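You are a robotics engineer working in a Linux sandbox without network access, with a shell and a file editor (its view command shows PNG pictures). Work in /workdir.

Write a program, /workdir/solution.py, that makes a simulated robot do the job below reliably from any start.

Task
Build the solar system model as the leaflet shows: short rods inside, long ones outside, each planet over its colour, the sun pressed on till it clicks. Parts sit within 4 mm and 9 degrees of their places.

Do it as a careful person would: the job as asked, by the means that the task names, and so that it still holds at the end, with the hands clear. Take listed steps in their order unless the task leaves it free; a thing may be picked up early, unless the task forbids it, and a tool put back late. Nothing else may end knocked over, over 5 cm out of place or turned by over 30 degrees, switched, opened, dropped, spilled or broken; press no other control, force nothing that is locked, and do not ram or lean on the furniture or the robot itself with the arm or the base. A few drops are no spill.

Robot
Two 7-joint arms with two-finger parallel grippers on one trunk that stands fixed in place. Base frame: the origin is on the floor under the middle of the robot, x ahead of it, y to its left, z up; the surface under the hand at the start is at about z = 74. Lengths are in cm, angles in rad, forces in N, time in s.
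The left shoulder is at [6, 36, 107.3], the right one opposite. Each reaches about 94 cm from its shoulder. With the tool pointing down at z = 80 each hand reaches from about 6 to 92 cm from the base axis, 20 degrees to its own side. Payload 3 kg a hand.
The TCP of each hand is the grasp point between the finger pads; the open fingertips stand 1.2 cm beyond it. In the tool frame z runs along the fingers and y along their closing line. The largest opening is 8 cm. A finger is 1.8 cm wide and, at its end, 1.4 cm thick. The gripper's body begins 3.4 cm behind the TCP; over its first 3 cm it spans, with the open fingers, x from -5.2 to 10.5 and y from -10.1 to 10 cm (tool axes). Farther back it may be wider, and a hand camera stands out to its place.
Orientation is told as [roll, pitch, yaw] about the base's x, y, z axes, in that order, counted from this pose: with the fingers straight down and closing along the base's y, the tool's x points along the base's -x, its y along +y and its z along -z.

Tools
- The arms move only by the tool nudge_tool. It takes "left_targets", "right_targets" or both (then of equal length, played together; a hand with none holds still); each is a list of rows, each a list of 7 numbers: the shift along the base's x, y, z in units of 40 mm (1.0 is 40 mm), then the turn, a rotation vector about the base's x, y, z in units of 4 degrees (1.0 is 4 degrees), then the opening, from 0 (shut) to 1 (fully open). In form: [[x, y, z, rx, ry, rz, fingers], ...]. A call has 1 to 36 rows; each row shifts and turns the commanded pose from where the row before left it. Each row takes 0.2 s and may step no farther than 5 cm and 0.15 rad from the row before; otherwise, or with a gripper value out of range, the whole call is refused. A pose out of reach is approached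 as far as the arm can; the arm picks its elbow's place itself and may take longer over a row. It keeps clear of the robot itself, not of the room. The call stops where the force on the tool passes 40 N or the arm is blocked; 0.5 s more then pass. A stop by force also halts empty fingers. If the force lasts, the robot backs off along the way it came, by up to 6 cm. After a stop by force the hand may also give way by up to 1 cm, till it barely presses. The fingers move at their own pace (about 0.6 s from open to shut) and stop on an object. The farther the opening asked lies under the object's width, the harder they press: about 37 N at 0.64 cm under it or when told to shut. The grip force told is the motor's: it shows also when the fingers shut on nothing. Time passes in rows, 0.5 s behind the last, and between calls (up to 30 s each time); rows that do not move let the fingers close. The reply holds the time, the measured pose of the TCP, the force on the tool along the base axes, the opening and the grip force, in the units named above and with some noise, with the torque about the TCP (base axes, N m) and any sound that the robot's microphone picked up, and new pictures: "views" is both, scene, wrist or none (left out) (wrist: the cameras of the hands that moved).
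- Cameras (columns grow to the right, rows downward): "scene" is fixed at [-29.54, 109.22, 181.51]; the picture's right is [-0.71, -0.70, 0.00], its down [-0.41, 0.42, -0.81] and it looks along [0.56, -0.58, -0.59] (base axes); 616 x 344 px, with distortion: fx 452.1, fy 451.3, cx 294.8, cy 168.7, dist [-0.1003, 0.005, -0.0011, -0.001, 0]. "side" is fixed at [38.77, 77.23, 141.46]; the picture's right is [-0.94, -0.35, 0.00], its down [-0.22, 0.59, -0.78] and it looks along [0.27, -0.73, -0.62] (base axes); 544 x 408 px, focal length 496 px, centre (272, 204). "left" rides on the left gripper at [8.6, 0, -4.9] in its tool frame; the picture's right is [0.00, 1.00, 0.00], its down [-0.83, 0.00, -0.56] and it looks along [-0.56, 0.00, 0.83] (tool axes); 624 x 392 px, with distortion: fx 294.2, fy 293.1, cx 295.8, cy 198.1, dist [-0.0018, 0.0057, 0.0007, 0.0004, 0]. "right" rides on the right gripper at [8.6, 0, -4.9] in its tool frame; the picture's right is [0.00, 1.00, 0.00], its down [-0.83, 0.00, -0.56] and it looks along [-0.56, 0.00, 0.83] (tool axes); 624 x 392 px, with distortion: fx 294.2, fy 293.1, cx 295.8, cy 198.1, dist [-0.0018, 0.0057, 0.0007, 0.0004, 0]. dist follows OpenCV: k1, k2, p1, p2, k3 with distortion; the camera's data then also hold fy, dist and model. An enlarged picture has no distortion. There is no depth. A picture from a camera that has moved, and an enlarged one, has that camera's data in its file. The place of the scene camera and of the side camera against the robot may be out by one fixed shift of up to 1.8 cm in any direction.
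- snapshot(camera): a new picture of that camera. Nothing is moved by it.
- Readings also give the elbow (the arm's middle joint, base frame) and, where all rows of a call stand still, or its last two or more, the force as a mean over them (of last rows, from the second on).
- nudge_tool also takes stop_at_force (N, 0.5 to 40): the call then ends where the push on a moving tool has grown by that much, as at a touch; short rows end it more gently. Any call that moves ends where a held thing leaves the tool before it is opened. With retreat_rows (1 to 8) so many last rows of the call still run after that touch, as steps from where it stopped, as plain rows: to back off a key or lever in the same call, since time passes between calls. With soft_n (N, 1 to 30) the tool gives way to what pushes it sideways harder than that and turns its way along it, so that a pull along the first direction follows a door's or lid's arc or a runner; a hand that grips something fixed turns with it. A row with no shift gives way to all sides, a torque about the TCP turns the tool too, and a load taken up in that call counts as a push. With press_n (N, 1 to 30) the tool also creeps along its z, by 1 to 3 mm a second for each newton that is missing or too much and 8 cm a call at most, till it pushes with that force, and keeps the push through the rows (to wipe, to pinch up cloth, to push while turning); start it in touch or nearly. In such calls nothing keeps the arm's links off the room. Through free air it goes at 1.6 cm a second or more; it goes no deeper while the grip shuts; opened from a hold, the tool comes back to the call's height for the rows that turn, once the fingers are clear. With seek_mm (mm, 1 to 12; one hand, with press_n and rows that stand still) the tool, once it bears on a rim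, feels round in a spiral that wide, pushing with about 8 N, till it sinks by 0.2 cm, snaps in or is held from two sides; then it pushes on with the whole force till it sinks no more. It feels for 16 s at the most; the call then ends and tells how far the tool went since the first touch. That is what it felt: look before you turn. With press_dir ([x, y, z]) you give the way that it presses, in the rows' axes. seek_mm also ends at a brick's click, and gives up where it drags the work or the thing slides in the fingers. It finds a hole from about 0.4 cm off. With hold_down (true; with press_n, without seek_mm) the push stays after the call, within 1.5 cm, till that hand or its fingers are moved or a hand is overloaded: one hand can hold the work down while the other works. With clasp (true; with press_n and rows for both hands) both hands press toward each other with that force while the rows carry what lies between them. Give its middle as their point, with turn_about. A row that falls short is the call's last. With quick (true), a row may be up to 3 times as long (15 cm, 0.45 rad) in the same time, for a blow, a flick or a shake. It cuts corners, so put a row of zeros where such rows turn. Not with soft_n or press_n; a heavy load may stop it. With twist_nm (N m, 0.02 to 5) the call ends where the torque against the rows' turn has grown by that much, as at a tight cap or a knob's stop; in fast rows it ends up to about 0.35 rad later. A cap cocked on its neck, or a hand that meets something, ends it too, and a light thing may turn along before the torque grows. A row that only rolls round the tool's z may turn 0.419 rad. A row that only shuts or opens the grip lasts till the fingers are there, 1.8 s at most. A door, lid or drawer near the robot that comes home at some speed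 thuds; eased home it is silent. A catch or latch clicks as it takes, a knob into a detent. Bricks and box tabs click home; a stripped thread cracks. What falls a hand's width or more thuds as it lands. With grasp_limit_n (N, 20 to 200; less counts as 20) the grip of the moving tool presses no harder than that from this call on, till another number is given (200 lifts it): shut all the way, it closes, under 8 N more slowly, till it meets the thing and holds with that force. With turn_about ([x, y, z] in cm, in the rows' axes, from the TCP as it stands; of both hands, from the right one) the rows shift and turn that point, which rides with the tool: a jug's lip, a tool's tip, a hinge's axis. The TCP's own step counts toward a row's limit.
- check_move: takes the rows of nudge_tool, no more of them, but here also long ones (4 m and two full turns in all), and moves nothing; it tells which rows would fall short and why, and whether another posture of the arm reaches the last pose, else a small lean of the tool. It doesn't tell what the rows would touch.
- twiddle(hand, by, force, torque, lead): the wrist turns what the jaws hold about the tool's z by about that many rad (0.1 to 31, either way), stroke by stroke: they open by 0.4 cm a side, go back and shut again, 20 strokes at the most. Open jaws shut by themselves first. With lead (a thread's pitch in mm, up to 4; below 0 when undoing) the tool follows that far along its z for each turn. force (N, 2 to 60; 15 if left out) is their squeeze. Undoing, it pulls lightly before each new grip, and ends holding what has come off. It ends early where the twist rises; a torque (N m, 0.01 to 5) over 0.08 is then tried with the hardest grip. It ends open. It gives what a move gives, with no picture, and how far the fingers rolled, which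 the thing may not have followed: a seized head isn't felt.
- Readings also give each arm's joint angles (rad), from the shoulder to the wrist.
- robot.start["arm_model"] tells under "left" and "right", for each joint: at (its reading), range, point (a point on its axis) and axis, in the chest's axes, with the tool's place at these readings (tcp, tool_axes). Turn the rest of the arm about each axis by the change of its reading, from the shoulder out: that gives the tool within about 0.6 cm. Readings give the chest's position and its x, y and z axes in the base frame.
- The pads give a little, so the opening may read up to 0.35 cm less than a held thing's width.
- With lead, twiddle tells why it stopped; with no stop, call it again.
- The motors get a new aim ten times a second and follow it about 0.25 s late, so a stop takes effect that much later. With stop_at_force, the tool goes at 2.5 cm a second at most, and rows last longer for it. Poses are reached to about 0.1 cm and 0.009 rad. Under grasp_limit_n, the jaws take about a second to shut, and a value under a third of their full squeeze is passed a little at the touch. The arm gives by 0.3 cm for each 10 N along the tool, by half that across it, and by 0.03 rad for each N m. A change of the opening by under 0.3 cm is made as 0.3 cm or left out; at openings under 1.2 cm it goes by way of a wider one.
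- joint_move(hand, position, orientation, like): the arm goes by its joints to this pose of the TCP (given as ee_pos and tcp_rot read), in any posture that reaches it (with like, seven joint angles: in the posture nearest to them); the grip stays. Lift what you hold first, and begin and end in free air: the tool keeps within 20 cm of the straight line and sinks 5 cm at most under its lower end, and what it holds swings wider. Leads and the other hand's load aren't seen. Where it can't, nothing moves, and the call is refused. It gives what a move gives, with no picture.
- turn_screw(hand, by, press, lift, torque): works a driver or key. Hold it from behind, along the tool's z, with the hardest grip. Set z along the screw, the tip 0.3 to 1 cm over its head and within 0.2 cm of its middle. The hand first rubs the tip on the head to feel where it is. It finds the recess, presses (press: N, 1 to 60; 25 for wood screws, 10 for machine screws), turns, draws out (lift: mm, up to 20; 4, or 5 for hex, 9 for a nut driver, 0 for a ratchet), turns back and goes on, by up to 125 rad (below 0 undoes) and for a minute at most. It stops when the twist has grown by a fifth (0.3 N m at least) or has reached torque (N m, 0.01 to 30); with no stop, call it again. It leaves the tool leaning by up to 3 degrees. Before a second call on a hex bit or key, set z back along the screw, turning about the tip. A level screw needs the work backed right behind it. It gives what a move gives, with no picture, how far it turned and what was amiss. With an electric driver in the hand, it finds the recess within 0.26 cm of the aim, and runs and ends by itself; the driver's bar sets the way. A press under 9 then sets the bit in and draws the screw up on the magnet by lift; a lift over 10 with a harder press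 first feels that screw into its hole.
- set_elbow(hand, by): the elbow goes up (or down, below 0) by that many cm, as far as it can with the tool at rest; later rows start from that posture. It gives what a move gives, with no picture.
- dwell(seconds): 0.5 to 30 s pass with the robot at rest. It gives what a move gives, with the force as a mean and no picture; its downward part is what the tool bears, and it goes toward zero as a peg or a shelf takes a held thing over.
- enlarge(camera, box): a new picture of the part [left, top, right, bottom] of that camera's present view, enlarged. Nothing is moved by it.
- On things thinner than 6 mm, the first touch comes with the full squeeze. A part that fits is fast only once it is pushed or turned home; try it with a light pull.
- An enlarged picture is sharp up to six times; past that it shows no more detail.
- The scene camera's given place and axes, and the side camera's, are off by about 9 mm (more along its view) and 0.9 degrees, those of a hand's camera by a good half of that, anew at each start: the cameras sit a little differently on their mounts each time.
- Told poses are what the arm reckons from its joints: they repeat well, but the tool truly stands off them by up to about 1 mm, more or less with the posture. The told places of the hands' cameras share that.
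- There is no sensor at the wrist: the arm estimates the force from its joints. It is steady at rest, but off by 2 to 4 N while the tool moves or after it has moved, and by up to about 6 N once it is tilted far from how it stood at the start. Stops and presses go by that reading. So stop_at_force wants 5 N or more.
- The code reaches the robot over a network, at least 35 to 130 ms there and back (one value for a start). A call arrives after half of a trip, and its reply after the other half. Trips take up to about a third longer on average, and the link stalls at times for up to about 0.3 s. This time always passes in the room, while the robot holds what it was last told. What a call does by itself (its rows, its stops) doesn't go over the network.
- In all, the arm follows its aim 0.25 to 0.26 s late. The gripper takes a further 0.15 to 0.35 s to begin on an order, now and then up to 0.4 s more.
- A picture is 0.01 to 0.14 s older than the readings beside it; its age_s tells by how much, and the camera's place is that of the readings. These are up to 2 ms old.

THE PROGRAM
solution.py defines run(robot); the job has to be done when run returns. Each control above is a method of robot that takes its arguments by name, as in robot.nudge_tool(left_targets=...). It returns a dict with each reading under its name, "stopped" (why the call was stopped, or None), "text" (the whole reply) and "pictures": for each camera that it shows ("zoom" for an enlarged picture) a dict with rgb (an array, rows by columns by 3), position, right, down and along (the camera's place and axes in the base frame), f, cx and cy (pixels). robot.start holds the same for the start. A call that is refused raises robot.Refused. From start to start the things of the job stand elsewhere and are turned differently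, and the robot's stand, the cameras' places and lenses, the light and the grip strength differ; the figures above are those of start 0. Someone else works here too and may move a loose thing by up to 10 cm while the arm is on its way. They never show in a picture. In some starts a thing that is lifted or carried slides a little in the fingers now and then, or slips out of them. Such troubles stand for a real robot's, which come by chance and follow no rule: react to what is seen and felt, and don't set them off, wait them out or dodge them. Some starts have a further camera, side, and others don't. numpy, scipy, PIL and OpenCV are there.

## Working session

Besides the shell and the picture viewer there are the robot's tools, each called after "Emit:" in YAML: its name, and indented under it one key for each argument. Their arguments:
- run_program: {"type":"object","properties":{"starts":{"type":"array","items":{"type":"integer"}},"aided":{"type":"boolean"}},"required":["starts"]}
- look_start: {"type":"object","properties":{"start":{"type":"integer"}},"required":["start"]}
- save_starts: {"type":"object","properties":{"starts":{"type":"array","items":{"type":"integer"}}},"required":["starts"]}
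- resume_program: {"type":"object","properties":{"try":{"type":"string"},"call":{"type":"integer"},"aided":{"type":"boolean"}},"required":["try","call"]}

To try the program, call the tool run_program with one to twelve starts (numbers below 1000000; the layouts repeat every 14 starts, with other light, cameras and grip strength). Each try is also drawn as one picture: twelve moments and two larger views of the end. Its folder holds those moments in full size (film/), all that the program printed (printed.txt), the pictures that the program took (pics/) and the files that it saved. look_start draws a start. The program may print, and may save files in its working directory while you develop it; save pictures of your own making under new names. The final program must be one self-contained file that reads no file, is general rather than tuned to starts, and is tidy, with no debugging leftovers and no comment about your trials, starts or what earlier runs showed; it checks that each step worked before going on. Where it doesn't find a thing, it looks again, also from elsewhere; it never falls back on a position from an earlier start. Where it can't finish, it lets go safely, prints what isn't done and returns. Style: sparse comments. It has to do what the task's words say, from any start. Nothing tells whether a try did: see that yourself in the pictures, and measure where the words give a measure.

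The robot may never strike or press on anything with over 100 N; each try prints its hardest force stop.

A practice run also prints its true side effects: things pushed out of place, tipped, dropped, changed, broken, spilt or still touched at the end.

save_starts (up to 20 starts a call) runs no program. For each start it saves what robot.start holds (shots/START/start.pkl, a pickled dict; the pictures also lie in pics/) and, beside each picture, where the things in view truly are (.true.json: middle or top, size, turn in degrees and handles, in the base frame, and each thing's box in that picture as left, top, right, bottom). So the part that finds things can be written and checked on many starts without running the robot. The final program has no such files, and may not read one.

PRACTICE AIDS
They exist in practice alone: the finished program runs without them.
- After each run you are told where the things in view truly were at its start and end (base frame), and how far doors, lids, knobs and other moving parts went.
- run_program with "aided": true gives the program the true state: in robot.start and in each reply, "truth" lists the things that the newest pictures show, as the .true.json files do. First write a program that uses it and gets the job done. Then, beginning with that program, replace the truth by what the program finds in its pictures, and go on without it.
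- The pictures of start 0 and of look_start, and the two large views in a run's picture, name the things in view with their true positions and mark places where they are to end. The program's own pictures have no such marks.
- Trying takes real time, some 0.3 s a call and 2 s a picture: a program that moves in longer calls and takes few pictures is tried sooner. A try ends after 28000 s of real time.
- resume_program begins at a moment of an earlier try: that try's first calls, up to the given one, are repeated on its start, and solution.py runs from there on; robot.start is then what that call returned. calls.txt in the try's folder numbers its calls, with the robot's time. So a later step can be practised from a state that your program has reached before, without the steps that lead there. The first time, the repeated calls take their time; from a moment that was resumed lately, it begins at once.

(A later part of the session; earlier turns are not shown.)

```bash
cd /workdir && cat src/h_close.py src/i_plan.py
```

```text
# ---------------------------------------------------------------- measuring one thing from near by

def measure_ball(shot, part, guess, reach, slack, normal=UP):
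    """Seeks the ball within reach of the guess: in the plane with that normal or, if that fits clearly better,
    up to slack nearer or farther. Gives its middle and a score."""
    way = unit(guess - shot.pos)
    normal = np.copysign(1, normal @ way) * normal + 0.15 * way
    level = [a - way * (a @ normal) / (way @ normal) for a in across(way)]

    def seek(frame):
        centre = guess
        for half, step, depth in ((reach, 0.09, span_of(slack, 0.3)), (0.09, 0.03, span_of(0.3, 0.1))):
            centres = centre + grid(*[span_of(half, step), span_of(half, step), depth][:len(frame)]) @ frame
            score = agreement(shot, [ball_outline(shot, centres, part.radius, 32)])
            centre = centres[(score - 0.08 * np.minimum(np.abs((centres - guess) @ way), 1)).argmax()]
        x, share = fit_edges([shot], lambda x, s: [ball_outline(s, centre + x @ frame, part.radius)],
                             np.zeros(len(frame)), 0.15, (2.5, 1.5))
        return share - 0.15 * len(frame), centre + x @ frame, score.max()

    _, centre, score = max(seek(np.array(level)), seek(np.array(level + [way])), key=lambda found: found[0])
    return centre, score * min(2 * np.sqrt(tint_match(shot, part, centre[None])[0]), 1)


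def hole_of(shot, part, centre):
    """The way from the ball's middle to its hole, if that shows: a dark disc in a pale rim."""
    ways = globe(int(1500 * part.radius ** 2))
    ways = ways[(ways * unit(shot.pos - centre - part.drop * ways)).sum(-1) > 0.4]
    mouth, out = (centre + part.drop * ways)[:, None], around(ways, 12)
    grey = np.log(np.maximum(shot.soft.sum(-1), 0) + 30)
    bore = shot.colours(mouth - 0.1 * ways[:, None] + 0.25 * out, grey)
    rim = mouth + (0.72 if part.name == "the sun" else 0.6) * out
    pale = dist(tint_of(shot.colours(rim).mean(1))[:, :2] - shot.mat[:2], (-0.1, 0.15))
    score = np.percentile(shot.colours(rim, grey), 20, axis=1) - np.percentile(bore, 80, axis=1) - np.maximum(pale - 0.15, 0)
    return ways[score.argmax()], score.max()


def bands_of(shot, part, centre):
    """The axis of a banded ball (either way round), if its bands show clearly."""
    ways = globe(12000)
    points = centre + part.radius * ways
    keep = ((ways * unit(shot.pos - points)).sum(-1) > 0.55) & shot.inside(shot.project(points), 6) & ~hidden(shot, points)
    ways, points = ways[keep], points[keep]
    logs = np.log(np.maximum(shot.soft, 0) + 20)
    size = shot.fx * part.radius / dist(centre, shot.pos)
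    detail = (cv2.GaussianBlur(logs, (0, 0), size / 80) - cv2.GaussianBlur(logs, (0, 0), size / 25)).sum(-1)
    along = sum((shot.colours(points + 0.02 * a, detail) - shot.colours(points - 0.02 * a, detail))[:, None] * np.cross(ways, a)
                for a in across(ways))
    weight = np.minimum(dist(along) / np.percentile(dist(along), 75), 1) ** 2
    along, trust = unit(along), weight
    for _ in range(6):
        axis = np.linalg.eigh((along * trust[:, None]).T @ along)[1][:, 0]
        trust = weight / (1 + (along @ axis / 0.15) ** 2)
    return axis, trust.sum() / weight.sum()


def axis_of(shot, part, centre, believed):
    """The ball's axis as far as the picture tells it, else None."""
    hole, contrast = hole_of(shot, part, centre)
    axis = -hole if contrast > 0.35 else None
    if part.name in BANDED:
        pole, share = bands_of(shot, part, centre)
        if share > 0.5:
            facing = pole @ unit(shot.pos - centre)
            hint = axis if axis is not None else facing * pole if abs(facing) > 0.7 else believed
            axis = pole if pole @ hint > 0 else -pole
    return axis


def markings(shot, part, centre):
    """The picture of a ball without its shading, and where that holds."""
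    rows, cols = shot.rgb.shape[:2]
    rays = shot.ray(grid(np.arange(rows), np.arange(cols))[:, ::-1].astype(float))
    face = (dist(np.cross(rays, centre - shot.pos)) < 0.9 * part.radius).reshape(rows, cols, 1).astype(np.float32)
    size = shot.fx * part.radius / dist(centre, shot.pos)
    logs = np.log(np.maximum(shot.soft, 0) + 20) * face
    fine, coarse = (cv2.GaussianBlur(logs, (0, 0), size * k) / (cv2.GaussianBlur(face, (0, 0), size * k)[..., None] + 1e-4)
                    for k in (0.025, 0.08))
    return np.tanh((fine - coarse) / 0.05) * face


def skin_of(shot, part, centre):
    """Directions from the ball's middle, and its markings there."""
    ways = globe(2000)
    points = centre + part.radius * ways
    ways = ways[((ways * unit(shot.pos - points)).sum(-1) > 0.55) & ~hidden(shot, points)]
    return ways, shot.colours(centre + part.radius * ways, markings(shot, part, centre))


def roll_of(shot, part, centre, ways, marks):
    """The turn that lays a remembered skin on the ball as it shows now, and how well it then fits."""
    image, best = markings(shot, part, centre), np.eye(3)
    for half, step in ((0.55, 0.061), (0.06, 0.015)):
        vectors = grid(*[span_of(half, step)] * 3)
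        vectors = vectors[dist(vectors) < 1.1 * half]
        turns = turn(vectors) @ best
        turned = ways @ turns.transpose(0, 2, 1)
        points = centre + part.radius * turned
        seen = (((turned * unit(shot.pos - points)).sum(-1) > 0.48) & shot.inside(shot.project(points)))[..., None]
        now = shot.colours(points, image) * seen
        score = (now * marks).sum((1, 2)) / np.sqrt(((now ** 2).sum((1, 2)) + 5) * ((seen * marks ** 2).sum((1, 2)) + 5))
        best = turns[(score - 0.1 * dist(vectors)).argmax()]
    return best, score.max()


def rod_score(shot, feet, axes, begin, length):
    """Seen end-on, a rod's sides and foot lie behind its top and count for nothing."""
    sides, top, *foot = (agreement(shot, [edge]) for edge in rod_outline(shot, feet, axes, begin, length))
    tops = feet + length * axes
    apart = np.radians(angle(tops - shot.pos, feet + begin * axes - shot.pos)) * dist(tops, shot.pos) / ROD_R
    shown = np.clip(apart - 0.5, 0, 1)
    return (top + shown * (sides + sum(foot)) + (1 - shown) * 0.35 * (1 + len(foot))) / (2 + len(foot))


def measure_rod(shot, part, top, axis, begin, basis, ranges):
    """Tries the rod at all moves along the basis (a shift of its top, a change of its axis), and refines the best one."""
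    length, moves = 2 * part.drop, grid(*ranges) @ basis
    tops, axes = top + moves[:, :3], unit(axis + moves[:, 3:])
    score = rod_score(shot, tops - length * axes, axes, begin, length)
    k = (score - 0.08 * np.minimum(dist(moves[:, :3]) + length * dist(moves[:, 3:]), 1)).argmax()

    def pose(x):
        move = moves[k] + x @ basis
        new = unit(axis + move[3:])
        return top + move[:3] - length * new, new

    x, _ = fit_edges([shot], lambda x, s: rod_outline(s, *pose(x), begin, length, 16), np.zeros(len(basis)),
                     [4 * (r[1] - r[0]) for r in ranges], (2.5, 1.5))
    foot, axis = pose(x)
    return foot + part.drop * axis, axis, score[k]


def moves_in_plane(axis, side):
    """A rod's shift along its axis, its shift to the side and its turn to that side."""
    return np.array([[*axis, 0, 0, 0], [*side, 0, 0, 0], [0, 0, 0, *side]])


# ---------------------------------------------------------------- choosing a hand and how it leans

ATTITUDES = attitude(*grid(np.arange(-180, 180, 7.5), np.arange(-50, 81, 5.0)).T)
LOOK_HEIGHT = 4.5


def clearance(table, pos, rot, width, balls):
    """For each pose, the gripper's least distance from the balls, the ground and the leaflet behind the base."""
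    rim = np.c_[table.base[:3] - 0.9 * UP + (BASE_R - 0.8) * ring(72), np.full(72, 0.9)]
    balls = np.r_[balls, rim]
    balls = balls[dist(balls[:, None, :3], pos[::4]).min(1) < 24]
    local = (balls[:, :3] - pos[:, None]) @ rot
    gap = (gripper_gap(local, width) - balls[:, 3]).min(1, initial=9)
    own = gripper_points(width, 3)
    points = pos[:, None] + own @ rot.transpose(0, 2, 1)
    over = points[..., 2] - table.ground(points) + np.where(own[:, 2] > -2.3, 2.0, -0.2)
    before = table.base[0] + BASE_R + 2 + 0.3 * (points[..., 2] - table.level) - points[..., 0]
    return np.minimum(gap, np.minimum(over, before).min(1))


def tips_lift(table, pos, rot, width, floor=-np.inf):
    """How much higher the tool has to be for its fingertips to stay off the ground."""
    tips = grid([-0.9, 0.9], np.outer([-1, 1], [width / 2 - 0.8, width / 2 + 1.4]).ravel(), [1.2])
    tips = pos[..., None, :] + tips @ np.swapaxes(rot, -1, -2)
    ground = table.ground(tips[..., None, :] + 0.4 * ring(4)).max(-1)
    return np.maximum(np.maximum(ground, floor) + 0.1 - tips[..., 2], 0).max(-1)


def screened(eyes, target, radius, balls):
    """Whether something bulky stands between each eye and a ball of that radius at target."""
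    balls = balls[balls[:, 3] > 0.6]
    way = (target - eyes)[..., None, :]
    share = np.maximum(((balls[:, :3] - eyes[..., None, :]) * way).sum(-1) / dist(way) ** 2, 0)
    miss = dist(eyes[..., None, :] + share[..., None] * way, balls[:, :3])
    return ((miss < balls[:, 3] + share * radius) & (share < 1 - radius / dist(way))).any(-1)


def nest_floor(part, middle):
    return -np.inf if part.is_rod else middle[2] - part.radius + 0.15


@dataclass
class Plan:
    cost: float
    arm: Arm
    part: Part
    spot: Spot
    take: np.ndarray
    leave: np.ndarray
    early: float
    axis: np.ndarray
    grip: float


class Planner:
    """Weighs the attitudes of each hand for taking a part and for leaving it at a spot."""

    def __init__(self, table, arms, shunned):
        self.table, self.arms, self.shunned, self.known = table, arms, shunned, {}
        upright = [about(2, np.radians(np.arange(0, 360, 7.5))) @ turn(swing(arm.hold[1], UP)) for arm in arms if arm.held]
        self.rots = np.concatenate([ATTITUDES] + upright)
        self.leans = np.round(np.degrees(np.arctan2(self.rots[:, 2, 0], -self.rots[:, 2, 2])))

    def costs(self, arm, part, middle, axis, grip, opening):
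        """The cost of each attitude for holding the part at that pose, for a hand that comes straight down."""
        point = middle + grip * axis
        key = (arm.side, part, opening, *np.round(point, 2), *np.round(axis, 2))
            square = np.abs(self.rots[:, :, 1] @ axis) < (0.08 if part.is_rod or part.name == "Saturn" else 2)
            self.known[key] = np.full(len(self.rots), np.inf)
            if square.any():
                self.known[key][square] = self.weigh(arm, part, point, self.rots[square], nest_floor(part, middle), opening)
        return self.known[key] + ((self.leans - 25) / 35) ** 2 + 8 * self.rots[:, 2, 1] ** 2

    def weigh(self, arm, part, point, rots, floor, opening):
        pos = point - rots @ POCKET
        lift = tips_lift(self.table, pos, rots, opening, floor)
        pos = pos + lift[:, None] * UP
        cost, _, wrist = arm.posture(pos, rots)
        cost += 4 * lift ** 2 + np.where(lift > (1.1 if part.is_rod else 0.8), np.inf, 0)
        ok = np.isfinite(cost)
        if ok.any():
            balls = self.table.balls(part)
            others = balls[dist(balls[:, :2], point[:2]) > 0.45]
            gap = np.minimum((dist(wrist[ok, None], balls[:, :3]) - balls[:, 3]).min(1), wrist[ok, 2] - self.table.level) - 7
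            for height in np.linspace(0, LOOK_HEIGHT, 4):
                gap = np.minimum(gap, clearance(self.table, pos[ok] + height * UP, rots[ok], opening, others))
            cost[ok] += np.where(gap > 0.15, 2.5 / np.maximum(gap, 0.15) ** 1.3, np.inf)
        for side, place, rot in self.shunned:
            if side == arm.side and dist(place[:2], point[:2]) < 1:
                cost += 1.5 + 6 * (np.einsum("nij,ij->n", rots, rot) > 2.8)
        return cost + max(-arm.sign * point[1] - 25, 0) / 3

    def take_costs(self, arm, part, pos, axis, grip):
        eyes = pos + grip * axis + LOOK_HEIGHT * UP + self.rots @ arm.mount[0]
        blind = screened(eyes, pos, 0.8 * part.radius, self.table.balls(part))
        return self.costs(arm, part, pos, axis, grip, part.width + GAPE) + 8 * blind

    def leave_costs(self, arm, part, spot, grip):
        """Also how far over its seat the part is let go: a crowded place is left early, once the part is guided."""
        seat, depth = spot.seat(part), spot.depth(part)
        choices = np.array([0.15, depth - 0.6] if depth > 1 and spot.kind != "pin" else [0.0])
        if part.is_rod and depth:
            choices = choices[part.drop + grip - depth + choices > 1.6]
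        cost = np.array([self.costs(arm, part, seat + early * UP, spot.axis, grip, part.width + LOOSE)
                         + 1.5 * (early > 0.2) for early in choices])
        return cost.min(0), choices[cost.argmin(0)]

    def grips(self, part):
        """Plans for taking hold of a part and leaving it where it is."""
        costs = [(arm, self.take_costs(arm, part, part.pos, UP, part.grip)) for arm in self.arms]
        return [Plan(cost[k], arm, part, part.spot, self.rots[k], self.rots[k], 0.0, UP, part.grip)
                for arm, cost in costs for k in cost.argsort()[:3] if np.isfinite(cost[k])]

    def plans(self, part, spot, pos=None, axis=None):
        """The best plans of each hand, from where the part is or from the pose given."""
        for arm in self.arms:
            if arm.held is part and pos is None:
                return self.pair(arm, part, spot, part.axis, arm.grip, arm.rot[None], np.zeros(1))
        pos, axis = (part.pos, part.axis) if pos is None else (pos, axis)
        holds = [(axis, part.grip)]
        if part.is_rod and abs(axis[2]) < 0.9:
            holds = [(way, share * part.grip) for way in (axis, -axis) for share in (1, 0.5, 0)]
        return [plan for arm in self.arms if max(dist(pos, arm.shoulder), dist(spot.top, arm.shoulder)) < 96
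                for way, grip in holds for plan in
                self.pair(arm, part, spot, way, grip, self.rots, self.take_costs(arm, part, pos, way, grip) + dist(pos, spot.top) / 12)]

    def pair(self, arm, part, spot, axis, grip, takes, take):
        """For each lean at the taking, the best pair of attitudes that brings the part to the spot as it has to be there."""
        i = np.flatnonzero(np.isfinite(take))
        if not len(i):
            return []
        leave, early = self.leave_costs(arm, part, spot, grip)
        j, rots = np.flatnonzero(np.isfinite(leave)), self.rots
        tilt = np.degrees(np.arccos(np.clip((axis @ takes[i]) @ (spot.axis @ rots[j]).T, -1, 1)))
        rim = np.degrees(np.arccos(min(part.drop / part.radius, 1)))
        if spot.nests(part):
            least = 68 if part.name == "Saturn" else rim + np.degrees(np.arcsin(RIM_R / part.radius)) + 6
            most = 180 if arm.held is part else angle(axis, UP) - 20
            extra = np.where((tilt > least) & (tilt < most), np.maximum(tilt - 60, 0) / 5, np.inf)
        else:
            extra = np.where(tilt < max(0.5 * rim * (spot.kind == "flat"), 4.5), tilt / 2.5, np.inf)
        total = take[i, None] + leave[j] + extra + (angle(takes[i, None, :, 1], rots[j, :, 1]) / 150) ** 2
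        found = []
        for lean in np.unique(self.leans[i]) if len(j) else ():
            rows = np.flatnonzero(self.leans[i] == lean)
            row, col = np.unravel_index(total[rows].argmin(), (len(rows), len(j)))
            found.append(Plan(total[rows[row], col], arm, part, spot, takes[i[rows[row]]], rots[j[col]], early[j[col]], axis, grip))
        return [plan for plan in found if np.isfinite(plan.cost)]

    def free_mouths(self, part, near):
        free = [s for s in self.table.holders + self.table.sockets if self.table.part_at(s) in (None, part)]
        return sorted(free, key=lambda s: dist(s.top, near))[:5]

    def by_way_of(self, part, spots, goals, price=3):
        """Moves to the spots, each with the cost of the best move from there to one of the goals."""
        moves = []
        for spot in spots:
            first = self.plans(part, spot)
            then = [m.cost for goal in goals if first for m in self.plans(part, goal, spot.seat(part), spot.axis)]
            moves += [replace(m, cost=m.cost + min(then, default=40) + price) for m in first]
        return moves

    def next_moves(self, parts, goal):
        """Moves that bring one of the parts to the goal, or on its way there."""
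        table = self.table
        moves = [m for p in parts if p.is_rod or p.true_axis for m in self.plans(p, goal)]
        if min((m.cost for m in moves), default=np.inf) < 20:
            return moves
        part = min(parts, key=lambda p: dist(p.pos, goal.top) + p.tilt)
        upright = part.true_axis and part.tilt < 5
        nears = [np.r_[table.base[0] - 12, 0.3 * table.base[1], table.base[2]]] + [part.pos] * int(not upright)
        spots = [s for near in nears for s in (self.free_mouths(part, near) if part.is_rod else table.flat_spots(part, near, 5))]
        spots = [s for s in dict.fromkeys(spots) if s is not goal and not (upright and dist(s.seat(part), part.pos) < 1)]
        moves += self.by_way_of(part, spots, [goal])
        if part.is_rod and not moves:
            # A rod that cannot be raised from where it lies is laid down where it can.
            flats = [s for way in LEVEL_WAYS[::12] for s in table.flat_spots(part, part.pos, 2, way)]
            moves += self.by_way_of(part, flats, spots[:3])
        if not part.is_rod and not upright:
            moves += self.by_way_of(part, self.free_mouths(part, part.pos), [], 5)
        return moves
```

```bash
cd /workdir && sed -n 1,330p src/j_build.py
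```

```text
# ---------------------------------------------------------------- the job

class Builder:
    def __init__(self, robot):
        self.robot = robot
        self.arms = [Arm(robot, "left"), Arm(robot, "right")]
        self.table, self.shunned, self.done, self.clicked = None, [], [], False

    # ---- moving about

    def gap_along(self, arm, poses):
        """The least room that the hand and its load have on the way through the poses, and their lowest point."""
        positions, rotations = (np.concatenate(part) for part in zip(*arm.path(poses[1:], 0.8, poses[0])))
        balls = self.table.balls(arm.held)
        gap, low = clearance(self.table, positions, rotations, max(arm.width, arm.opening), balls).min(), positions[:, 2].min() - 1.5
        if arm.held:
            own = arm.held.balls(*arm.hold)
            points = positions[:, None] + own[:, :3] @ rotations.transpose(0, 2, 1)
            room = np.minimum((dist(points[:, :, None], balls[:, :3]) - balls[:, 3]).min(-1), points[..., 2] - self.table.ground(points))
            gap, low = min(gap, (room - own[:, 3]).min()), min(low, (points[..., 2] - own[:, 3]).min())
        return gap, low

    def routes(self, arm, pos, rot):
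        """Up as far as needed, across and down: straight, or by way of an easy pose, or drawing in on the way up."""
        (p0, r0), lowest = arm.aim, max(arm.aim[0][2], pos[2])
        inward = unit(((p0 + pos) / 2 - arm.shoulder) * [1, 1, 0])
        easy = (arm.shoulder + 62 * inward, attitude(np.degrees(np.arctan2(inward[1], inward[0])), 15))
        floor = self.table.level + 6.5 * (dist(p0[:2], pos[:2]) > 3)
        for first in (p0, p0 - 4 * unit((p0 - arm.shoulder) * [1, 1, 0])):
            for between in ([], [easy], [(easy[0], r0), (easy[0], rot)]):
                for height in np.arange(lowest, max(lowest, 104) + 0.1, 1.0):
                    level = [(np.r_[p[:2], height], r) for p, r in [(first, r0)] + between + [(pos, rot)]]
                    gap, low = self.gap_along(arm, level)
                    if gap > 1.0 and low > floor:
                        if first is p0 or self.gap_along(arm, [arm.aim, level[0]])[0] > 0.3:
                            yield level[int(dist(level[0][0], p0) < 0.05):] + [(pos, rot)] * int(height > pos[2] + 0.05)
                        break

    def make_room(self, arm):
        for other in self.arms:
            if other is not arm and dist(other.pos, other.home[0]) > 1:
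                self.travel(other, *other.home, False)

    def travel(self, arm, pos, rot, alone=True, again=True):
        if alone:
            self.make_room(arm)
        for poses in self.routes(arm, pos, rot):
            legs = arm.path(poses, 2.6 if arm.held else 4.0)
            if arm.can_follow(legs):
                return self.check(arm, arm.follow(legs), pos)
        if again:
            self.check(arm, arm.move(np.r_[arm.pos[:2], self.table.level + 28], arm.rot))
            if arm.pos[2] > self.table.level + 24:
                arm.unwind()
                return self.travel(arm, pos, rot, alone, False)
        self.shunned.append((arm.side, pos, rot))
        raise Trouble(f"the {arm.side} hand has no way to {np.round(pos)}")

    def check(self, arm, reply, pos=None):
        if arm.held and (arm.width < arm.held.width - 0.8 or arm.width < 0.3):
            part, arm.held = arm.held, None
            part.doubtful = part.name == "the sun"
            part.lose()
            raise Trouble(f"{part.name} slipped from the fingers")
        if reply["stopped"] or pos is not None and dist(arm.pos, pos) > 0.6:
            raise Trouble(f"the {arm.side} hand fell short")

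    def settle(self, arm, pos, rot):
        """Goes to the pose and takes up what is left of the way."""
        self.check(arm, arm.move(pos, rot, 1.2, stop_at_force=15), pos)
        for _ in range(2):
            if dist(arm.pos[:2], pos[:2]) > 0.05:
                self.check(arm, arm.shift((pos - arm.pos) * [0.8, 0.8, 0], free=False, stop_at_force=15))

    def sink(self, arm, z):
        """Straight down and slowly, till z or a touch."""
        stopped = arm.shift((z - arm.pos[2]) * UP, step=0.22, stop_at_force=12, free=False)["stopped"]
        self.check(arm, {"stopped": None})
        return stopped

    def rise(self, arm, by):
        self.check(arm, arm.move(arm.pos + by * UP, arm.rot, 1.2))

    # ---- mapping the table

    def sweep(self, arm, further):
        arm.opening, shots = 8.0, []
        for x, y, heading in ((64, 48, -10), (73, 36, 0), (63, 22, 10), (72, 10, 15), (64, 0, 25)):
            arm.move([x + further, -arm.sign * y, 95], attitude(arm.sign * heading, 34), 4.0)
            shots.append(arm.look())
        return shots

    def look_at(self, target, way):
        """Brings a hand's camera to face the target from that way off it, or else from nearer by. Gives that arm."""
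        for back in (0, 7, 14):
            for arm in sorted(self.arms, key=lambda arm: dist(arm.shoulder, target)):
                eye = target + way - back * unit((target - arm.shoulder) * [1, 1, 0])
                off = angle(ATTITUDES @ arm.mount[1][:, 2], target - eye)
                rots = ATTITUDES[off < 7]
                places = eye - rots @ arm.mount[0]
                cost = arm.strain(places, rots) + (angle(rots[:, :, 0], arm.rot[:, 0]) / 120) ** 2 + (off[off < 7] / 7) ** 2
                cost[clearance(self.table, places, rots, 8.0, self.table.balls()) < 2] = np.inf
                if cost.min(initial=99) < 12 and not arm.held:
                    arm.opening = 8.0
                    with suppress(Trouble):
                        self.travel(arm, places[cost.argmin()], rots[cost.argmin()])
                        return arm
        raise Trouble(f"no camera gets to see {np.round(target)}")

    def survey(self):
        """Finds the base, sets the cameras right and maps the table."""
        for arm in self.arms:
            if arm.pos[2] < 100:
                arm.shift((100 - arm.pos[2]) * UP)
            arm.unwind()
        shots, bases = [], []
        for arm in self.arms:
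            own, found = [], []
            for further in (0.0, 5.0, -5.0):
                own += self.sweep(arm, further)
                arm.fix = np.median([mount_from_pads(shot) for shot in own[-3:]], 0)
                found = [(shot, *find_base(shot.correct(arm.fix), TABLE_Z + MAT_H + BASE_H)) for shot in own]
                found = sorted((f for f in found if f[2] > 0.4), key=lambda f: dist(f[0].pos[:2], f[1][:2]))[:3]
                if found:
                    break
            arm.move(*arm.home, 4.0)
            if not found:
                raise Trouble("the base is not in sight")
            arm.fix, seen = calibrate([f[0] for f in found], [f[1] for f in found])
            arm.mat = mat_tint(found[0][0], seen[0])
            for shot in own:
                shot.correct(arm.fix).mat = arm.mat
            shots.append(own)
            bases.append(seen.mean(0))
        base = np.r_[np.mean(bases, 0)[:3], bases[0][3] + np.sin(bases[1][3] - bases[0][3]) / 2]
        for arm, own, seen in zip(self.arms, shots, bases):
            arm.offset = (seen - base)[:3]
            for shot in own:
                shot.pos = shot.pos - arm.offset
        shots = shots[0] + shots[1]
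        self.table = table = Table(base, shots)
        self.find_balls(shots)
        self.find_holders(shots)
        pegs = [foot for score, foot in peaks(table, shots, 0, peg_score, table.unclaimed(0.3) & (table.mat.ravel() > 0), 16)
                if score > 0.26]
        # A ball may stand on a peg that does not show.
        pegs += [p.foot for p in table.parts[:9] if p.pos is not None and table.ground(p.pos) > table.level]
        table.pegs = np.reshape([np.r_[foot + 0.25 * UP, PEG_R] for foot in pegs], (-1, 4))
        for part in table.parts:
            if part.pos is None:
                self.search(part)

    def find_balls(self, shots):
        table = self.table
        found = [(score, pos, part) for part in table.parts[:9] for score, pos in
                 peaks(table, shots, part.drop + 0.05, lambda s, c: ball_score(s, part, c),
                       table.unclaimed(0.6 * part.radius), 3, part.radius + 1)]
        for score, pos, part in sorted(found, key=lambda f: -f[0]):
            taken = any(dist(pos, p.pos) < 0.8 * (p.radius + part.radius) for p in table.parts if p.pos is not None)
            if score > 0.33 and part.pos is None and not taken:
                part.pos, part.axis = pos, UP

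    def find_holders(self, shots):
        table = self.table
        allowed = table.unclaimed(0.7) & (table.ground(table.cells) < table.base[2])
        feet = [foot for score, foot in peaks(table, shots, 0, holder_score, allowed, 11) if score > 0.2]
        for foot in sorted(feet[:8], key=lambda foot: foot[1]) + feet[8:]:
            holder = Spot("holder", foot + HOLDER_H * UP)
            if len(table.holders) < 8 and self.read_spot(holder, (10, 0, 20)):
                table.holders.append(holder)

    def read_spot(self, spot, way):
        """Looks at a holder or socket at a slant and notes the rod in it. Tells whether the spot is there."""
        foot = spot.top - (HOLDER_H if spot.kind == "holder" else SOCKET_H) * UP
        with suppress(Trouble):
            arm = self.look_at(foot + 5 * UP, way)
            shot = arm.chart(foot + 5.3 * UP, 3.8)
            if spot.kind == "holder":
                foot, score = measure_holder(shot, foot)
                if score < 0.3:
                    return False
                spot.top = foot + HOLDER_H * UP
            length = standing_rod(shot, foot)
            rods = [p for p in self.table.parts if p.is_rod and p.pos is None and 2 * p.drop == length]
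            for rod in rods[:1]:
                rod.pos, rod.axis, rod.spot, rod.inspected = spot.seat(rod), UP, spot, True
            return True
        return False

    def find_base_again(self):
        table = self.table
        for aside in ((0, 0, 0), (-4, 8, 0), (-4, -8, 0)):
            arm = self.look_at(table.base[:3] + aside, 34 * UP)
            shot = arm.chart()
            base, share = fit_base(shot, table.base, table.load(), (7, 3.5, 2, 1.5))
            if share < 0.5:
                base, share = find_base(shot, table.base[2])
            if share > 0.4:
                table.move_base(base)
                return arm
        raise Trouble("the base is not in sight")

    def search(self, part):
        """Looks where the part was last seen, then around that place, then all over the table."""
        table, last = self.table, part.last
        spots = table.holders + table.sockets if part.is_rod else [table.goal_of(part)]
        for spot in spots:
            near = last is not None and dist(spot.top[:2], last[:2]) < 2.5
            if not table.part_at(spot) and part.is_rod and (near or spot.kind == "holder" and not spot.emptied):
                self.read_spot(spot, table.free_view(spot.top + 3 * UP, 1.0, 10))
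            elif near and not part.is_rod:
                part.pos, part.axis, part.spot = spot.seat(part), UP, spot
                with suppress(Trouble):
                    self.confirm(None, part)
            if part.pos is not None:
                return
        places = [] if last is None else [last + aside for aside in ((0, 0, 0), (-10, 8, 0), (4, -9, 0))]
        places += [table.base[:3] + [dx, dy, 0] for dy, dx in ((0, -14), (0, 8), (25, -14), (25, 6), (48, -8), (-25, -14), (-25, 6), (-48, -8))]
        for place in places:
            with suppress(Trouble):
                shot = self.look_at(np.r_[place[:2], table.level], 32 * UP).chart()
                for _, part.pos, part.axis in loose_poses(table, shot, part)[:3]:
                    with suppress(Trouble):
                        return self.inspect(part)
                    part.pos, part.last = None, last

    # ---- measuring

    def measure(self, arm, part, slack=0.6):
        """Measures a resting part from near by. Gives the picture."""
        shot = arm.chart(part.pos, max(part.drop, part.width / 2) + 1.2)
        if not part.is_rod:
            pos, score = measure_ball(shot, part, part.pos, 1.2, slack)
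        elif part.tilt < 20:
            begin = part.spot.depth(part) + 0.6 if part.spot else 0
            pos, _, score = measure_rod(shot, part, part.pos + part.drop * UP, UP, begin, np.eye(6)[:2], [span_of(0.7, 0.04)] * 2)
        else:
            basis = moves_in_plane(part.axis, unit(np.cross(UP, part.axis)))
            pos, part.axis, score = measure_rod(shot, part, part.pos + part.drop * part.axis, part.axis, 0, basis,
                                                [span_of(1.0, 0.1), span_of(0.8, 0.06), span_of(0.12, 0.012)])
        if score < (0.35 if part.is_rod else 0.45):
            part.lose()
            raise Trouble(f"{part.name} is not where it was")
        part.pos = pos
        if not part.is_rod:
            self.judge_axis(shot, part)
            part.skin = skin_of(shot, part, part.pos)
        return shot

    def judge_axis(self, shot, part):
        axis, way = axis_of(shot, part, part.pos, part.axis), unit(part.pos - shot.pos)
        nested = part.spot is not None and part.spot.nests(part)
        if axis is None:
            axis = UP if not nested and (part.axis @ way > 0.7 or not part.inspected) else part.axis
        part.true_axis = angle(axis, UP) < 5 and not nested
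        part.axis = UP if part.true_axis else axis
        height = self.table.ground(part.pos) + (part.drop if part.true_axis else part.radius)
        if way[2] < -0.7 and abs(height - part.pos[2]) < 0.4:
            part.pos = part.pos + way * (height - part.pos[2]) / way[2]

    def inspect(self, part):
        """Looks straight down on a ball, for its hole; on a loose rod also from the side, for its slope."""
        part.inspected, table = False, self.table
        if part.is_rod and part.tilt < 20:
            self.measure(self.look_at(part.pos, table.free_view(part.pos, 1.0, 11)), part)
        else:
            first = self.measure(self.look_at(part.pos, 25 * UP), part, 2.1)
        if part.is_rod and part.tilt > 20:
            ways = 19 * UP + np.outer([11, -11], unit(np.cross(UP, part.axis)))
            way = ways[(ways[:, 0] + 30 * screened(part.pos + ways, part.pos, 2.0, table.balls(part))).argmin()]
            shot = self.look_at(part.pos, way).chart(part.pos, part.drop + 2)
            basis = moves_in_plane(part.axis, unit(np.cross(np.cross(part.axis, first.pos - part.pos), part.axis)))
            pos, axis, score = measure_rod(shot, part, part.pos + part.drop * part.axis, part.axis, 0, basis,
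                                           [span_of(0.6, 0.15), 1.2 + span_of(2.2, 0.1), span_of(0.6, 0.02)])
            if score < 0.3:
                part.lose()
                raise Trouble(f"{part.name} does not show from the side")
            ends = pos + np.outer([-part.drop, part.drop], axis)
            if np.abs(ends[:, 2] - table.ground(pos) - ROD_R).max() < 0.3:
                ends = first.on_level(first.project(ends), table.ground(pos) + ROD_R)
            part.pos, part.axis = ends.mean(0), unit(ends[1] - ends[0])
        part.inspected = True

    def measure_held(self, arm):
        """Measures where a ball sits in the fingers, and how it has rolled there."""
        part = arm.held
        shot = arm.look(part.pos, part.width / 2 + 0.9)
        axis = arm.rot @ arm.hold[1]
        pos, score = measure_ball(shot, part, part.pos, 1.0, 0.9, unit((part.pos - shot.pos) * [1, 1, 0]) + 0.2 * unit(part.pos - shot.pos))
        if score < 0.3:
            raise Trouble(f"{part.name} does not show in the fingers")
        roll, fit = roll_of(shot, part, pos, arm.skin[0] @ arm.rot.T, arm.skin[1])
        if fit > 0.45 and angle(roll @ axis, axis) > 3:
            axis, arm.skin = roll @ axis, (arm.skin[0] @ (roll @ arm.rot).T @ arm.rot, arm.skin[1])
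        seen = axis_of(shot, part, pos, axis)
        if seen is not None and angle(seen, axis) > 2:
            axis = seen
        arm.keep(pos, axis)

    def show(self, arm, rot, radius):
        """Holds the part out over the table, in sight of the other hand. Gives that hand's picture."""
        other, table, part = next(a for a in self.arms if a is not arm), self.table, arm.held
        place = np.r_[table.base[0] - 9, 0.5 * table.base[1], table.level + 22]
        self.travel(arm, place - rot @ POCKET, rot)
        eye = attitude(-90 * other.sign, -48)
        other.opening = 8.0
        self.travel(other, place - eye @ ((32 if part.is_rod else 26) * other.mount[1][:, 2] + other.mount[0]), eye, False)
        shot = other.chart(part.pos - arm.offset, radius)
        shot.pos = shot.pos + arm.offset
        return shot

    def examine(self, arm):
        """Lets the other hand's camera see how a rod stands in the fingers, or where a ball's hole is."""
        part = arm.held
        if part.is_rod:
            shot = self.show(arm, attitude(0, 20), part.drop + 2)
            basis = moves_in_plane(part.axis, np.cross(arm.rot[:, 1], part.axis))
            pos, axis, score = measure_rod(shot, part, part.foot, -part.axis, 2.2, basis,
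                                           [span_of(1.8, 0.15), span_of(2.4, 0.08), span_of(0.4, 0.02)])
            if score > 0.4:
                arm.keep(pos, -axis)
        else:
            for heading, lean in ((90, -65), (45, -50), (135, -50), (90, -25)):
                shot = self.show(arm, attitude(-heading * arm.sign, lean), part.width / 2 + 1.5)
                pos, score = measure_ball(shot, part, part.pos, 1.2, 0.3)
                hole, contrast = hole_of(shot, part, pos)
                part.true_axis = score > 0.3 and contrast > 0.35
                if part.true_axis:
```

```bash
cd /workdir && sed -n 331,660p src/j_build.py
```

```text
                    break
            # A hole that shows nowhere lies under a finger.
            arm.keep(part.pos, -hole if part.true_axis else arm.rot[:, 1])
        part.doubtful = False

    def sight(self, arm, spot):
        """The spot as this arm reckons it from where it stands."""
        table, guess = self.table, spot.top + arm.offset
        if spot.kind == "flat" or unit(guess - arm.pos - arm.rot @ arm.mount[0])[2] > -0.55 or (arm.rot @ arm.mount[1])[2, 2] > -0.55:
            return replace(spot, top=guess)
        shot = arm.look()
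        if spot.kind == "holder":
            foot = guess - HOLDER_H * UP
            x, share = fit_edges([shot], lambda x, s: holder_outline(x, 40), foot, [0.15, 0.15, 0.03], (4, 2, 1.5), arm.held.balls())
            return replace(spot, top=x + HOLDER_H * UP if share > 0.3 else guess)
        shift = np.r_[arm.offset, 0]
        base, share = fit_base(shot, table.base + shift, table.load() + shift, (7, 3.5, 2, 1.5))
        if share < 0.4:
            before = spot.top
            self.find_base_again()
            if dist(spot.top, before) > 0.3:
                raise Trouble("the base has moved")
            self.make_room(arm)
            return replace(spot, top=spot.top + arm.offset)
        return replace(spot, top=with_base(spot.top, table.base, base))

    def confirm(self, arm, part):
        """Checks that the part rests in its seat, from elsewhere if the view is not free. Gives how far it leans off."""
        spot, seat = part.spot, part.spot.seat(part)
        target = seat + part.grip * UP
        eye = arm and Shot(arm, arm.lens, True)
        if (not arm or screened(eye.pos, target, part.radius + 0.2, self.table.balls(part))
                or angle(target - eye.pos, eye.rot[:, 2]) > 28 or part.is_rod and not 15 < angle(eye.pos - target, UP) < 55):
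            arm = self.look_at(target, self.table.free_view(target, part.radius + 0.4, 8, part))
        part.pos = seat
        self.measure(arm, part, 0.9)
        off = part.pos - seat
        if dist(off[:2]) > (0.5 if part.is_rod else 0.8) or not -0.7 < off[2] < 0.4:
            part.spot, part.true_axis = None, part.is_rod
            if part.is_rod:
                part.lose()
            raise Trouble(f"{part.name} is not seated")
        if part.is_rod and spot.kind == "socket":
            self.table.rods[spot.index].top[:2] = spot.top[:2] + off[:2]
        if part.is_rod:
            part.pos = seat
        return off

    # ---- handling

    def take_pose(self, plan, pos):
        part, rot = plan.part, plan.take
        axis = part.axis * np.sign(part.axis @ plan.axis)
        if part.is_rod:
            rot = turn(swing(rot[:, 1], rot[:, 1] - (rot[:, 1] @ axis) * axis)) @ rot
        hold = pos + plan.grip * axis - rot @ POCKET
        lift = tips_lift(self.table, hold - plan.arm.offset, rot, part.width + GAPE, nest_floor(part, pos - plan.arm.offset))
        if lift < 0.1 and not part.is_rod and not part.true_axis:
            # A ball that is to be turned is held near the fingertips, which would else meet the ground first.
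            seat = plan.spot.seat(part)
            later = tips_lift(self.table, seat - plan.leave @ POCKET, plan.leave, part.width, nest_floor(part, seat))
            hold = hold + min(later, 0.4) * rot @ plan.leave[2]
        return hold + lift * UP, rot

    def grasp(self, plan):
        arm, part = plan.arm, plan.part
        part.axis = plan.axis
        before = part.pos
        pos, rot = self.take_pose(plan, part.pos + arm.offset)
        arm.opening = part.width + GAPE
        self.travel(arm, pos + LOOK_HEIGHT * UP, rot)
        self.measure(arm, part)
        if dist(part.pos, before) > 0.7 or angle(part.axis, plan.axis) > 12:
            raise Trouble(f"{part.name} lies otherwise than it did")
        pos, rot = self.take_pose(plan, part.pos + arm.offset)
        try:
            self.check(arm, arm.follow(arm.path([(pos + (LOOK_HEIGHT - 0.5) * UP, rot), (pos + 1.2 * UP, rot)], 1.0), stop_at_force=12))
            self.settle(arm, pos + 0.5 * UP, rot)
            if self.sink(arm, pos[2]) or arm.force[2] > 4:
                if arm.pos[2] > pos[2] + 0.3:
                    raise Trouble(f"the fingers do not get down to {part.name}")
                self.rise(arm, 0.08)
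            arm.fingers(0)
            if not -0.55 < arm.width - part.width < 0.15 or arm.width < 0.4:
                raise Trouble(f"the fingers shut to {arm.width} cm on {part.name}")
        except Trouble:
            self.shunned.append((arm.side, pos, rot))
            part.inspected = part.spot is not None
            arm.fingers(part.width + GAPE)
            self.rise(arm, LOOK_HEIGHT)
            raise
        arm.bear(part, part.pos + arm.offset, plan.grip)

    def take(self, plan):
        self.grasp(plan)
        part, spot = plan.part, plan.part.spot
        if spot:
            spot.emptied, part.spot = True, None
        self.rise(plan.arm, (spot.depth(part) if spot else 0.0) + 1.8)

    def leave_pose(self, plan, spot, over):
        arm, part, rot = plan.arm, plan.part, plan.leave
        if not spot.nests(part):
            tip = swing(rot @ arm.hold[1], spot.axis)
            rot = turn(tip * (min(1, 0.04 / max(dist(tip), 1e-6)) if spot.kind == "flat" and not part.is_rod else 1)) @ rot
        return spot.seat(part) + over * UP - rot @ arm.hold[0], rot

    def hover(self, plan, spot):
        """The lowest pose over the spot in which the camera sees what the hand holds."""
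        arm, part, balls = plan.arm, plan.part, self.table.balls(plan.part)
        for over in spot.depth(part) + np.arange(1.8, 10):
            pos, rot = self.leave_pose(plan, spot, over)
            if not screened(pos + rot @ arm.mount[0], pos + rot @ POCKET, part.radius + 0.4, balls):
                break
        return pos, rot

    def leave(self, plan):
        arm, part = plan.arm, plan.part
        spot, depth = replace(plan.spot, top=plan.spot.top + arm.offset), plan.spot.depth(part)
        self.travel(arm, *self.hover(plan, spot))
        for _ in range(3):
            if not part.is_rod:
                self.measure_held(arm)
            if angle(plan.leave @ arm.hold[1], spot.axis) > (20 if spot.kind == "flat" else 10) and not spot.nests(part):
                raise Trouble(f"{part.name} has turned in the fingers")
            spot = self.sight(arm, plan.spot)
            pos, rot = self.hover(plan, spot)
            if dist(pos[:2], arm.pos[:2]) < 0.4 and dist(turn_of(rot @ arm.rot.T)) < 0.06:
                break
            self.check(arm, arm.move(pos, rot, 1.2), pos)
        pos, rot = self.leave_pose(plan, spot, plan.early)
        pos = pos + UP * tips_lift(self.table, pos - arm.offset, rot, part.width + LOOSE, nest_floor(part, plan.spot.seat(part)))
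        try:
            self.lower(arm, pos, rot, self.leave_pose(plan, spot, depth)[0][2], depth > 0)
        except Trouble:
            self.shunned.append((arm.side, pos, rot))
            if arm.held:
                part.doubtful = depth > 0
                self.rise(arm, depth + 0.5)
            raise
        self.release(arm, plan.spot)

    def lower(self, arm, pos, rot, mouth, guided):
        """Lowers the held part to pos. Where it lands on the rim, at the height mouth, it feels around for the hole."""
        for off in np.r_[[np.zeros(3)], 0.16 * ring(4), 0.32 * ring(7)] if guided else [0]:
            self.settle(arm, np.r_[(pos + off)[:2], mouth + 0.5], rot)
            self.sink(arm, pos[2])
            if arm.pos[2] < (mouth - 0.4 if guided else pos[2] + 0.5):
                return
            self.rise(arm, 0.5)
        raise Trouble(f"{arm.held.name} does not go down")

    def press(self, arm):
        """Pushes straight down, giving way sideways, till the snap is heard."""
        for _ in range(14):
            reply = arm.shift(np.r_[0.02 * arm.force[:2], -0.25 if arm.force[2] < 17 else -0.15], free=False)
            if arm.heard_click or reply["stopped"] or arm.force[2] > 35:
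                break
        self.clicked |= arm.heard_click
        arm.move(arm.pos + 0.1 * UP, arm.rot)

    def release(self, arm, spot):
        part = arm.held
        if spot.kind == "pin":
            self.press(arm)
        arm.held = None
        arm.fingers(part.width + LOOSE)
        part.pos, part.spot = spot.seat(part), spot if spot.kind != "flat" else None
        part.true_axis, part.inspected = not spot.nests(part), spot.kind != "flat"
        if part.true_axis:
            part.axis = spot.axis
        self.rise(arm, LOOK_HEIGHT)
        if part.spot:
            self.confirm(arm, part)

    def reseat(self, part):
        """Takes hold of a seated ball again, to set its rod upright or to press the sun home."""
        spot = part.spot
        plan = self.choose(self.planner().grips(part))
        self.grasp(plan)
        spot.top = np.r_[(spot if spot.kind == "pin" else self.table.sockets[spot.index]).top[:2], spot.top[2]]
        arm, foot = plan.arm, np.r_[self.sight(plan.arm, spot).top[:2], self.table.base[2]]
        right = turn(swing(part.pos - foot, UP))
        arm.move(foot + right @ (arm.pos - foot), right @ arm.rot, 0.15, free=False, stop_at_force=12)
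        self.release(arm, spot)

    # ---- the steps

    def planner(self):
        return Planner(self.table, self.arms, self.shunned)

    def choose(self, plans):
        """The best of the plans that the arm can follow."""
        for plan in sorted(plans, key=lambda plan: plan.cost)[:6]:
            arm, part = plan.arm, plan.part
            seat = plan.spot.seat(part) + plan.grip * plan.spot.axis + plan.early * UP - plan.leave @ POCKET
            poses = [] if arm.held else [self.take_pose(plan, part.pos)]
            poses = [(p + over * UP, r) for p, r in poses + [(seat, plan.leave)] for over in (7, 0, 7)]
            self.make_room(arm)
            if arm.can_follow(arm.path(poses[:-1], 4.0)):
                return plan
        if plans:
            return min(plans, key=lambda plan: plan.cost)
        raise Trouble("no hand can make the next move")

    def sits_true(self, part):
        if part.spot.kind == "pin":
            return self.clicked
        return part.is_rod or dist(part.pos[:2], self.table.sockets[part.spot.index].top[:2]) < 0.3

    def advance(self, goal, candidates):
        """Makes one move toward having one of the candidates at the goal."""
        arm = next((arm for arm in self.arms if arm.held), None)
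        if arm:
            if arm.held.doubtful:
                self.examine(arm)
            return self.leave(self.choose(self.planner().next_moves([arm.held], goal)))
        if self.table.part_at(goal) in candidates:
            return self.reseat(self.table.part_at(goal))
        for part in candidates:
            if part.pos is None:
                self.search(part)
            if part.pos is None:
                raise Trouble(f"{part.name} is not in sight")
            if self.table.part_at(goal) in candidates:
                return
        parts = [p for p in candidates if p.spot not in self.done]
        parts = [p for p in parts if p.spot is None] or parts
        if not parts[0].inspected:
            self.inspect(parts[0])
        plan = self.choose(self.planner().next_moves(parts[:1] if parts[0].spot is None else parts, goal))
        self.take(plan)
        if not plan.part.doubtful:
            self.leave(plan)

    def fill(self, goal, candidates):
        """Brings one of the candidates to the goal. Tells whether it is there."""
        failures = reseats = 0
        for _ in range(30):
            part = self.table.part_at(goal)
            if part in candidates:
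                reseats += 1
                if reseats > 2 or self.sits_true(part):
                    return True
            try:
                self.advance(goal, candidates)
            except (Trouble, self.robot.Refused) as trouble:
                print(f"{trouble}; trying again")
                failures += 1
                if failures > 8:
                    break
        return False

    def audit(self, steps):
        """Looks at the whole model once more, and opens the steps again whose ball does not sit as it should."""
        arm = self.find_base_again()
        for goal, (part, *_) in steps:
            if not part.is_rod:
                with suppress(Trouble):
                    self.confirm(arm, part)
                    if not self.sits_true(part):
                        self.confirm(None, part)
                if part.spot is not goal or not self.sits_true(part):
                    self.done.remove(goal)

    def steps(self):
        table = self.table
        steps = [(table.pin, table.parts[:1])]
        for group, rods in ((range(4), table.parts[9:13]), (range(4, 8), table.parts[13:17])):
            store = np.mean([rod.pos for rod in rods if rod.pos is not None] or [table.base[:3]], 0)
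            shoulder = min((arm.shoulder for arm in self.arms), key=lambda s: dist(s, store))
            steps += [(table.sockets[k], rods) for k in sorted(group, key=lambda k: -dist(table.sockets[k].top, shoulder))]
            steps += [(table.rods[k], [table.parts[k + 1]]) for k in group]
        return steps

    def work(self):
        steps = self.steps()
        for _ in range(3):
            for goal, candidates in steps:
                if goal not in self.done:
                    if not self.fill(goal, candidates):
                        return
                    self.done.append(goal)
            self.audit(steps)
            if len(self.done) == len(steps):
                return

    def put_down(self, arm):
        """Rests what the hand still holds on a free place and lets go."""
        part = arm.held
        spot = self.table.flat_spots(part, part.pos, 1)[0]
        own = part.balls()
        under = arm.pos[2] - min((own[:, 2] - own[:, 3]).min(), arm.pos[2] - 1.5)
        self.travel(arm, spot.top + (under + 8) * UP, arm.rot)
        self.sink(arm, spot.top[2] + under)
        arm.held = None
        arm.fingers(part.width + GAPE)
        part.lose()
        self.rise(arm, LOOK_HEIGHT)

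    def finish(self):
        if self.table is None:
            return print("not done: the whole model")
        for arm in sorted(self.arms, key=lambda arm: not arm.held):
            with suppress(Trouble, self.robot.Refused):
                if arm.held:
                    self.put_down(arm)
            with suppress(Trouble, self.robot.Refused):
                self.travel(arm, *arm.home, False)
        left = [parts[0].name for goal, parts in self.steps() if goal not in self.done]
        print("not done: " + ", ".join(left) if left else "the model is built")
        if not self.clicked:
            print("the sun's click was not heard")


def run(robot):
    builder = Builder(robot)
    try:
        builder.survey()
        builder.work()
    except (Trouble, robot.Refused) as trouble:
        print(trouble)
    builder.finish()
```

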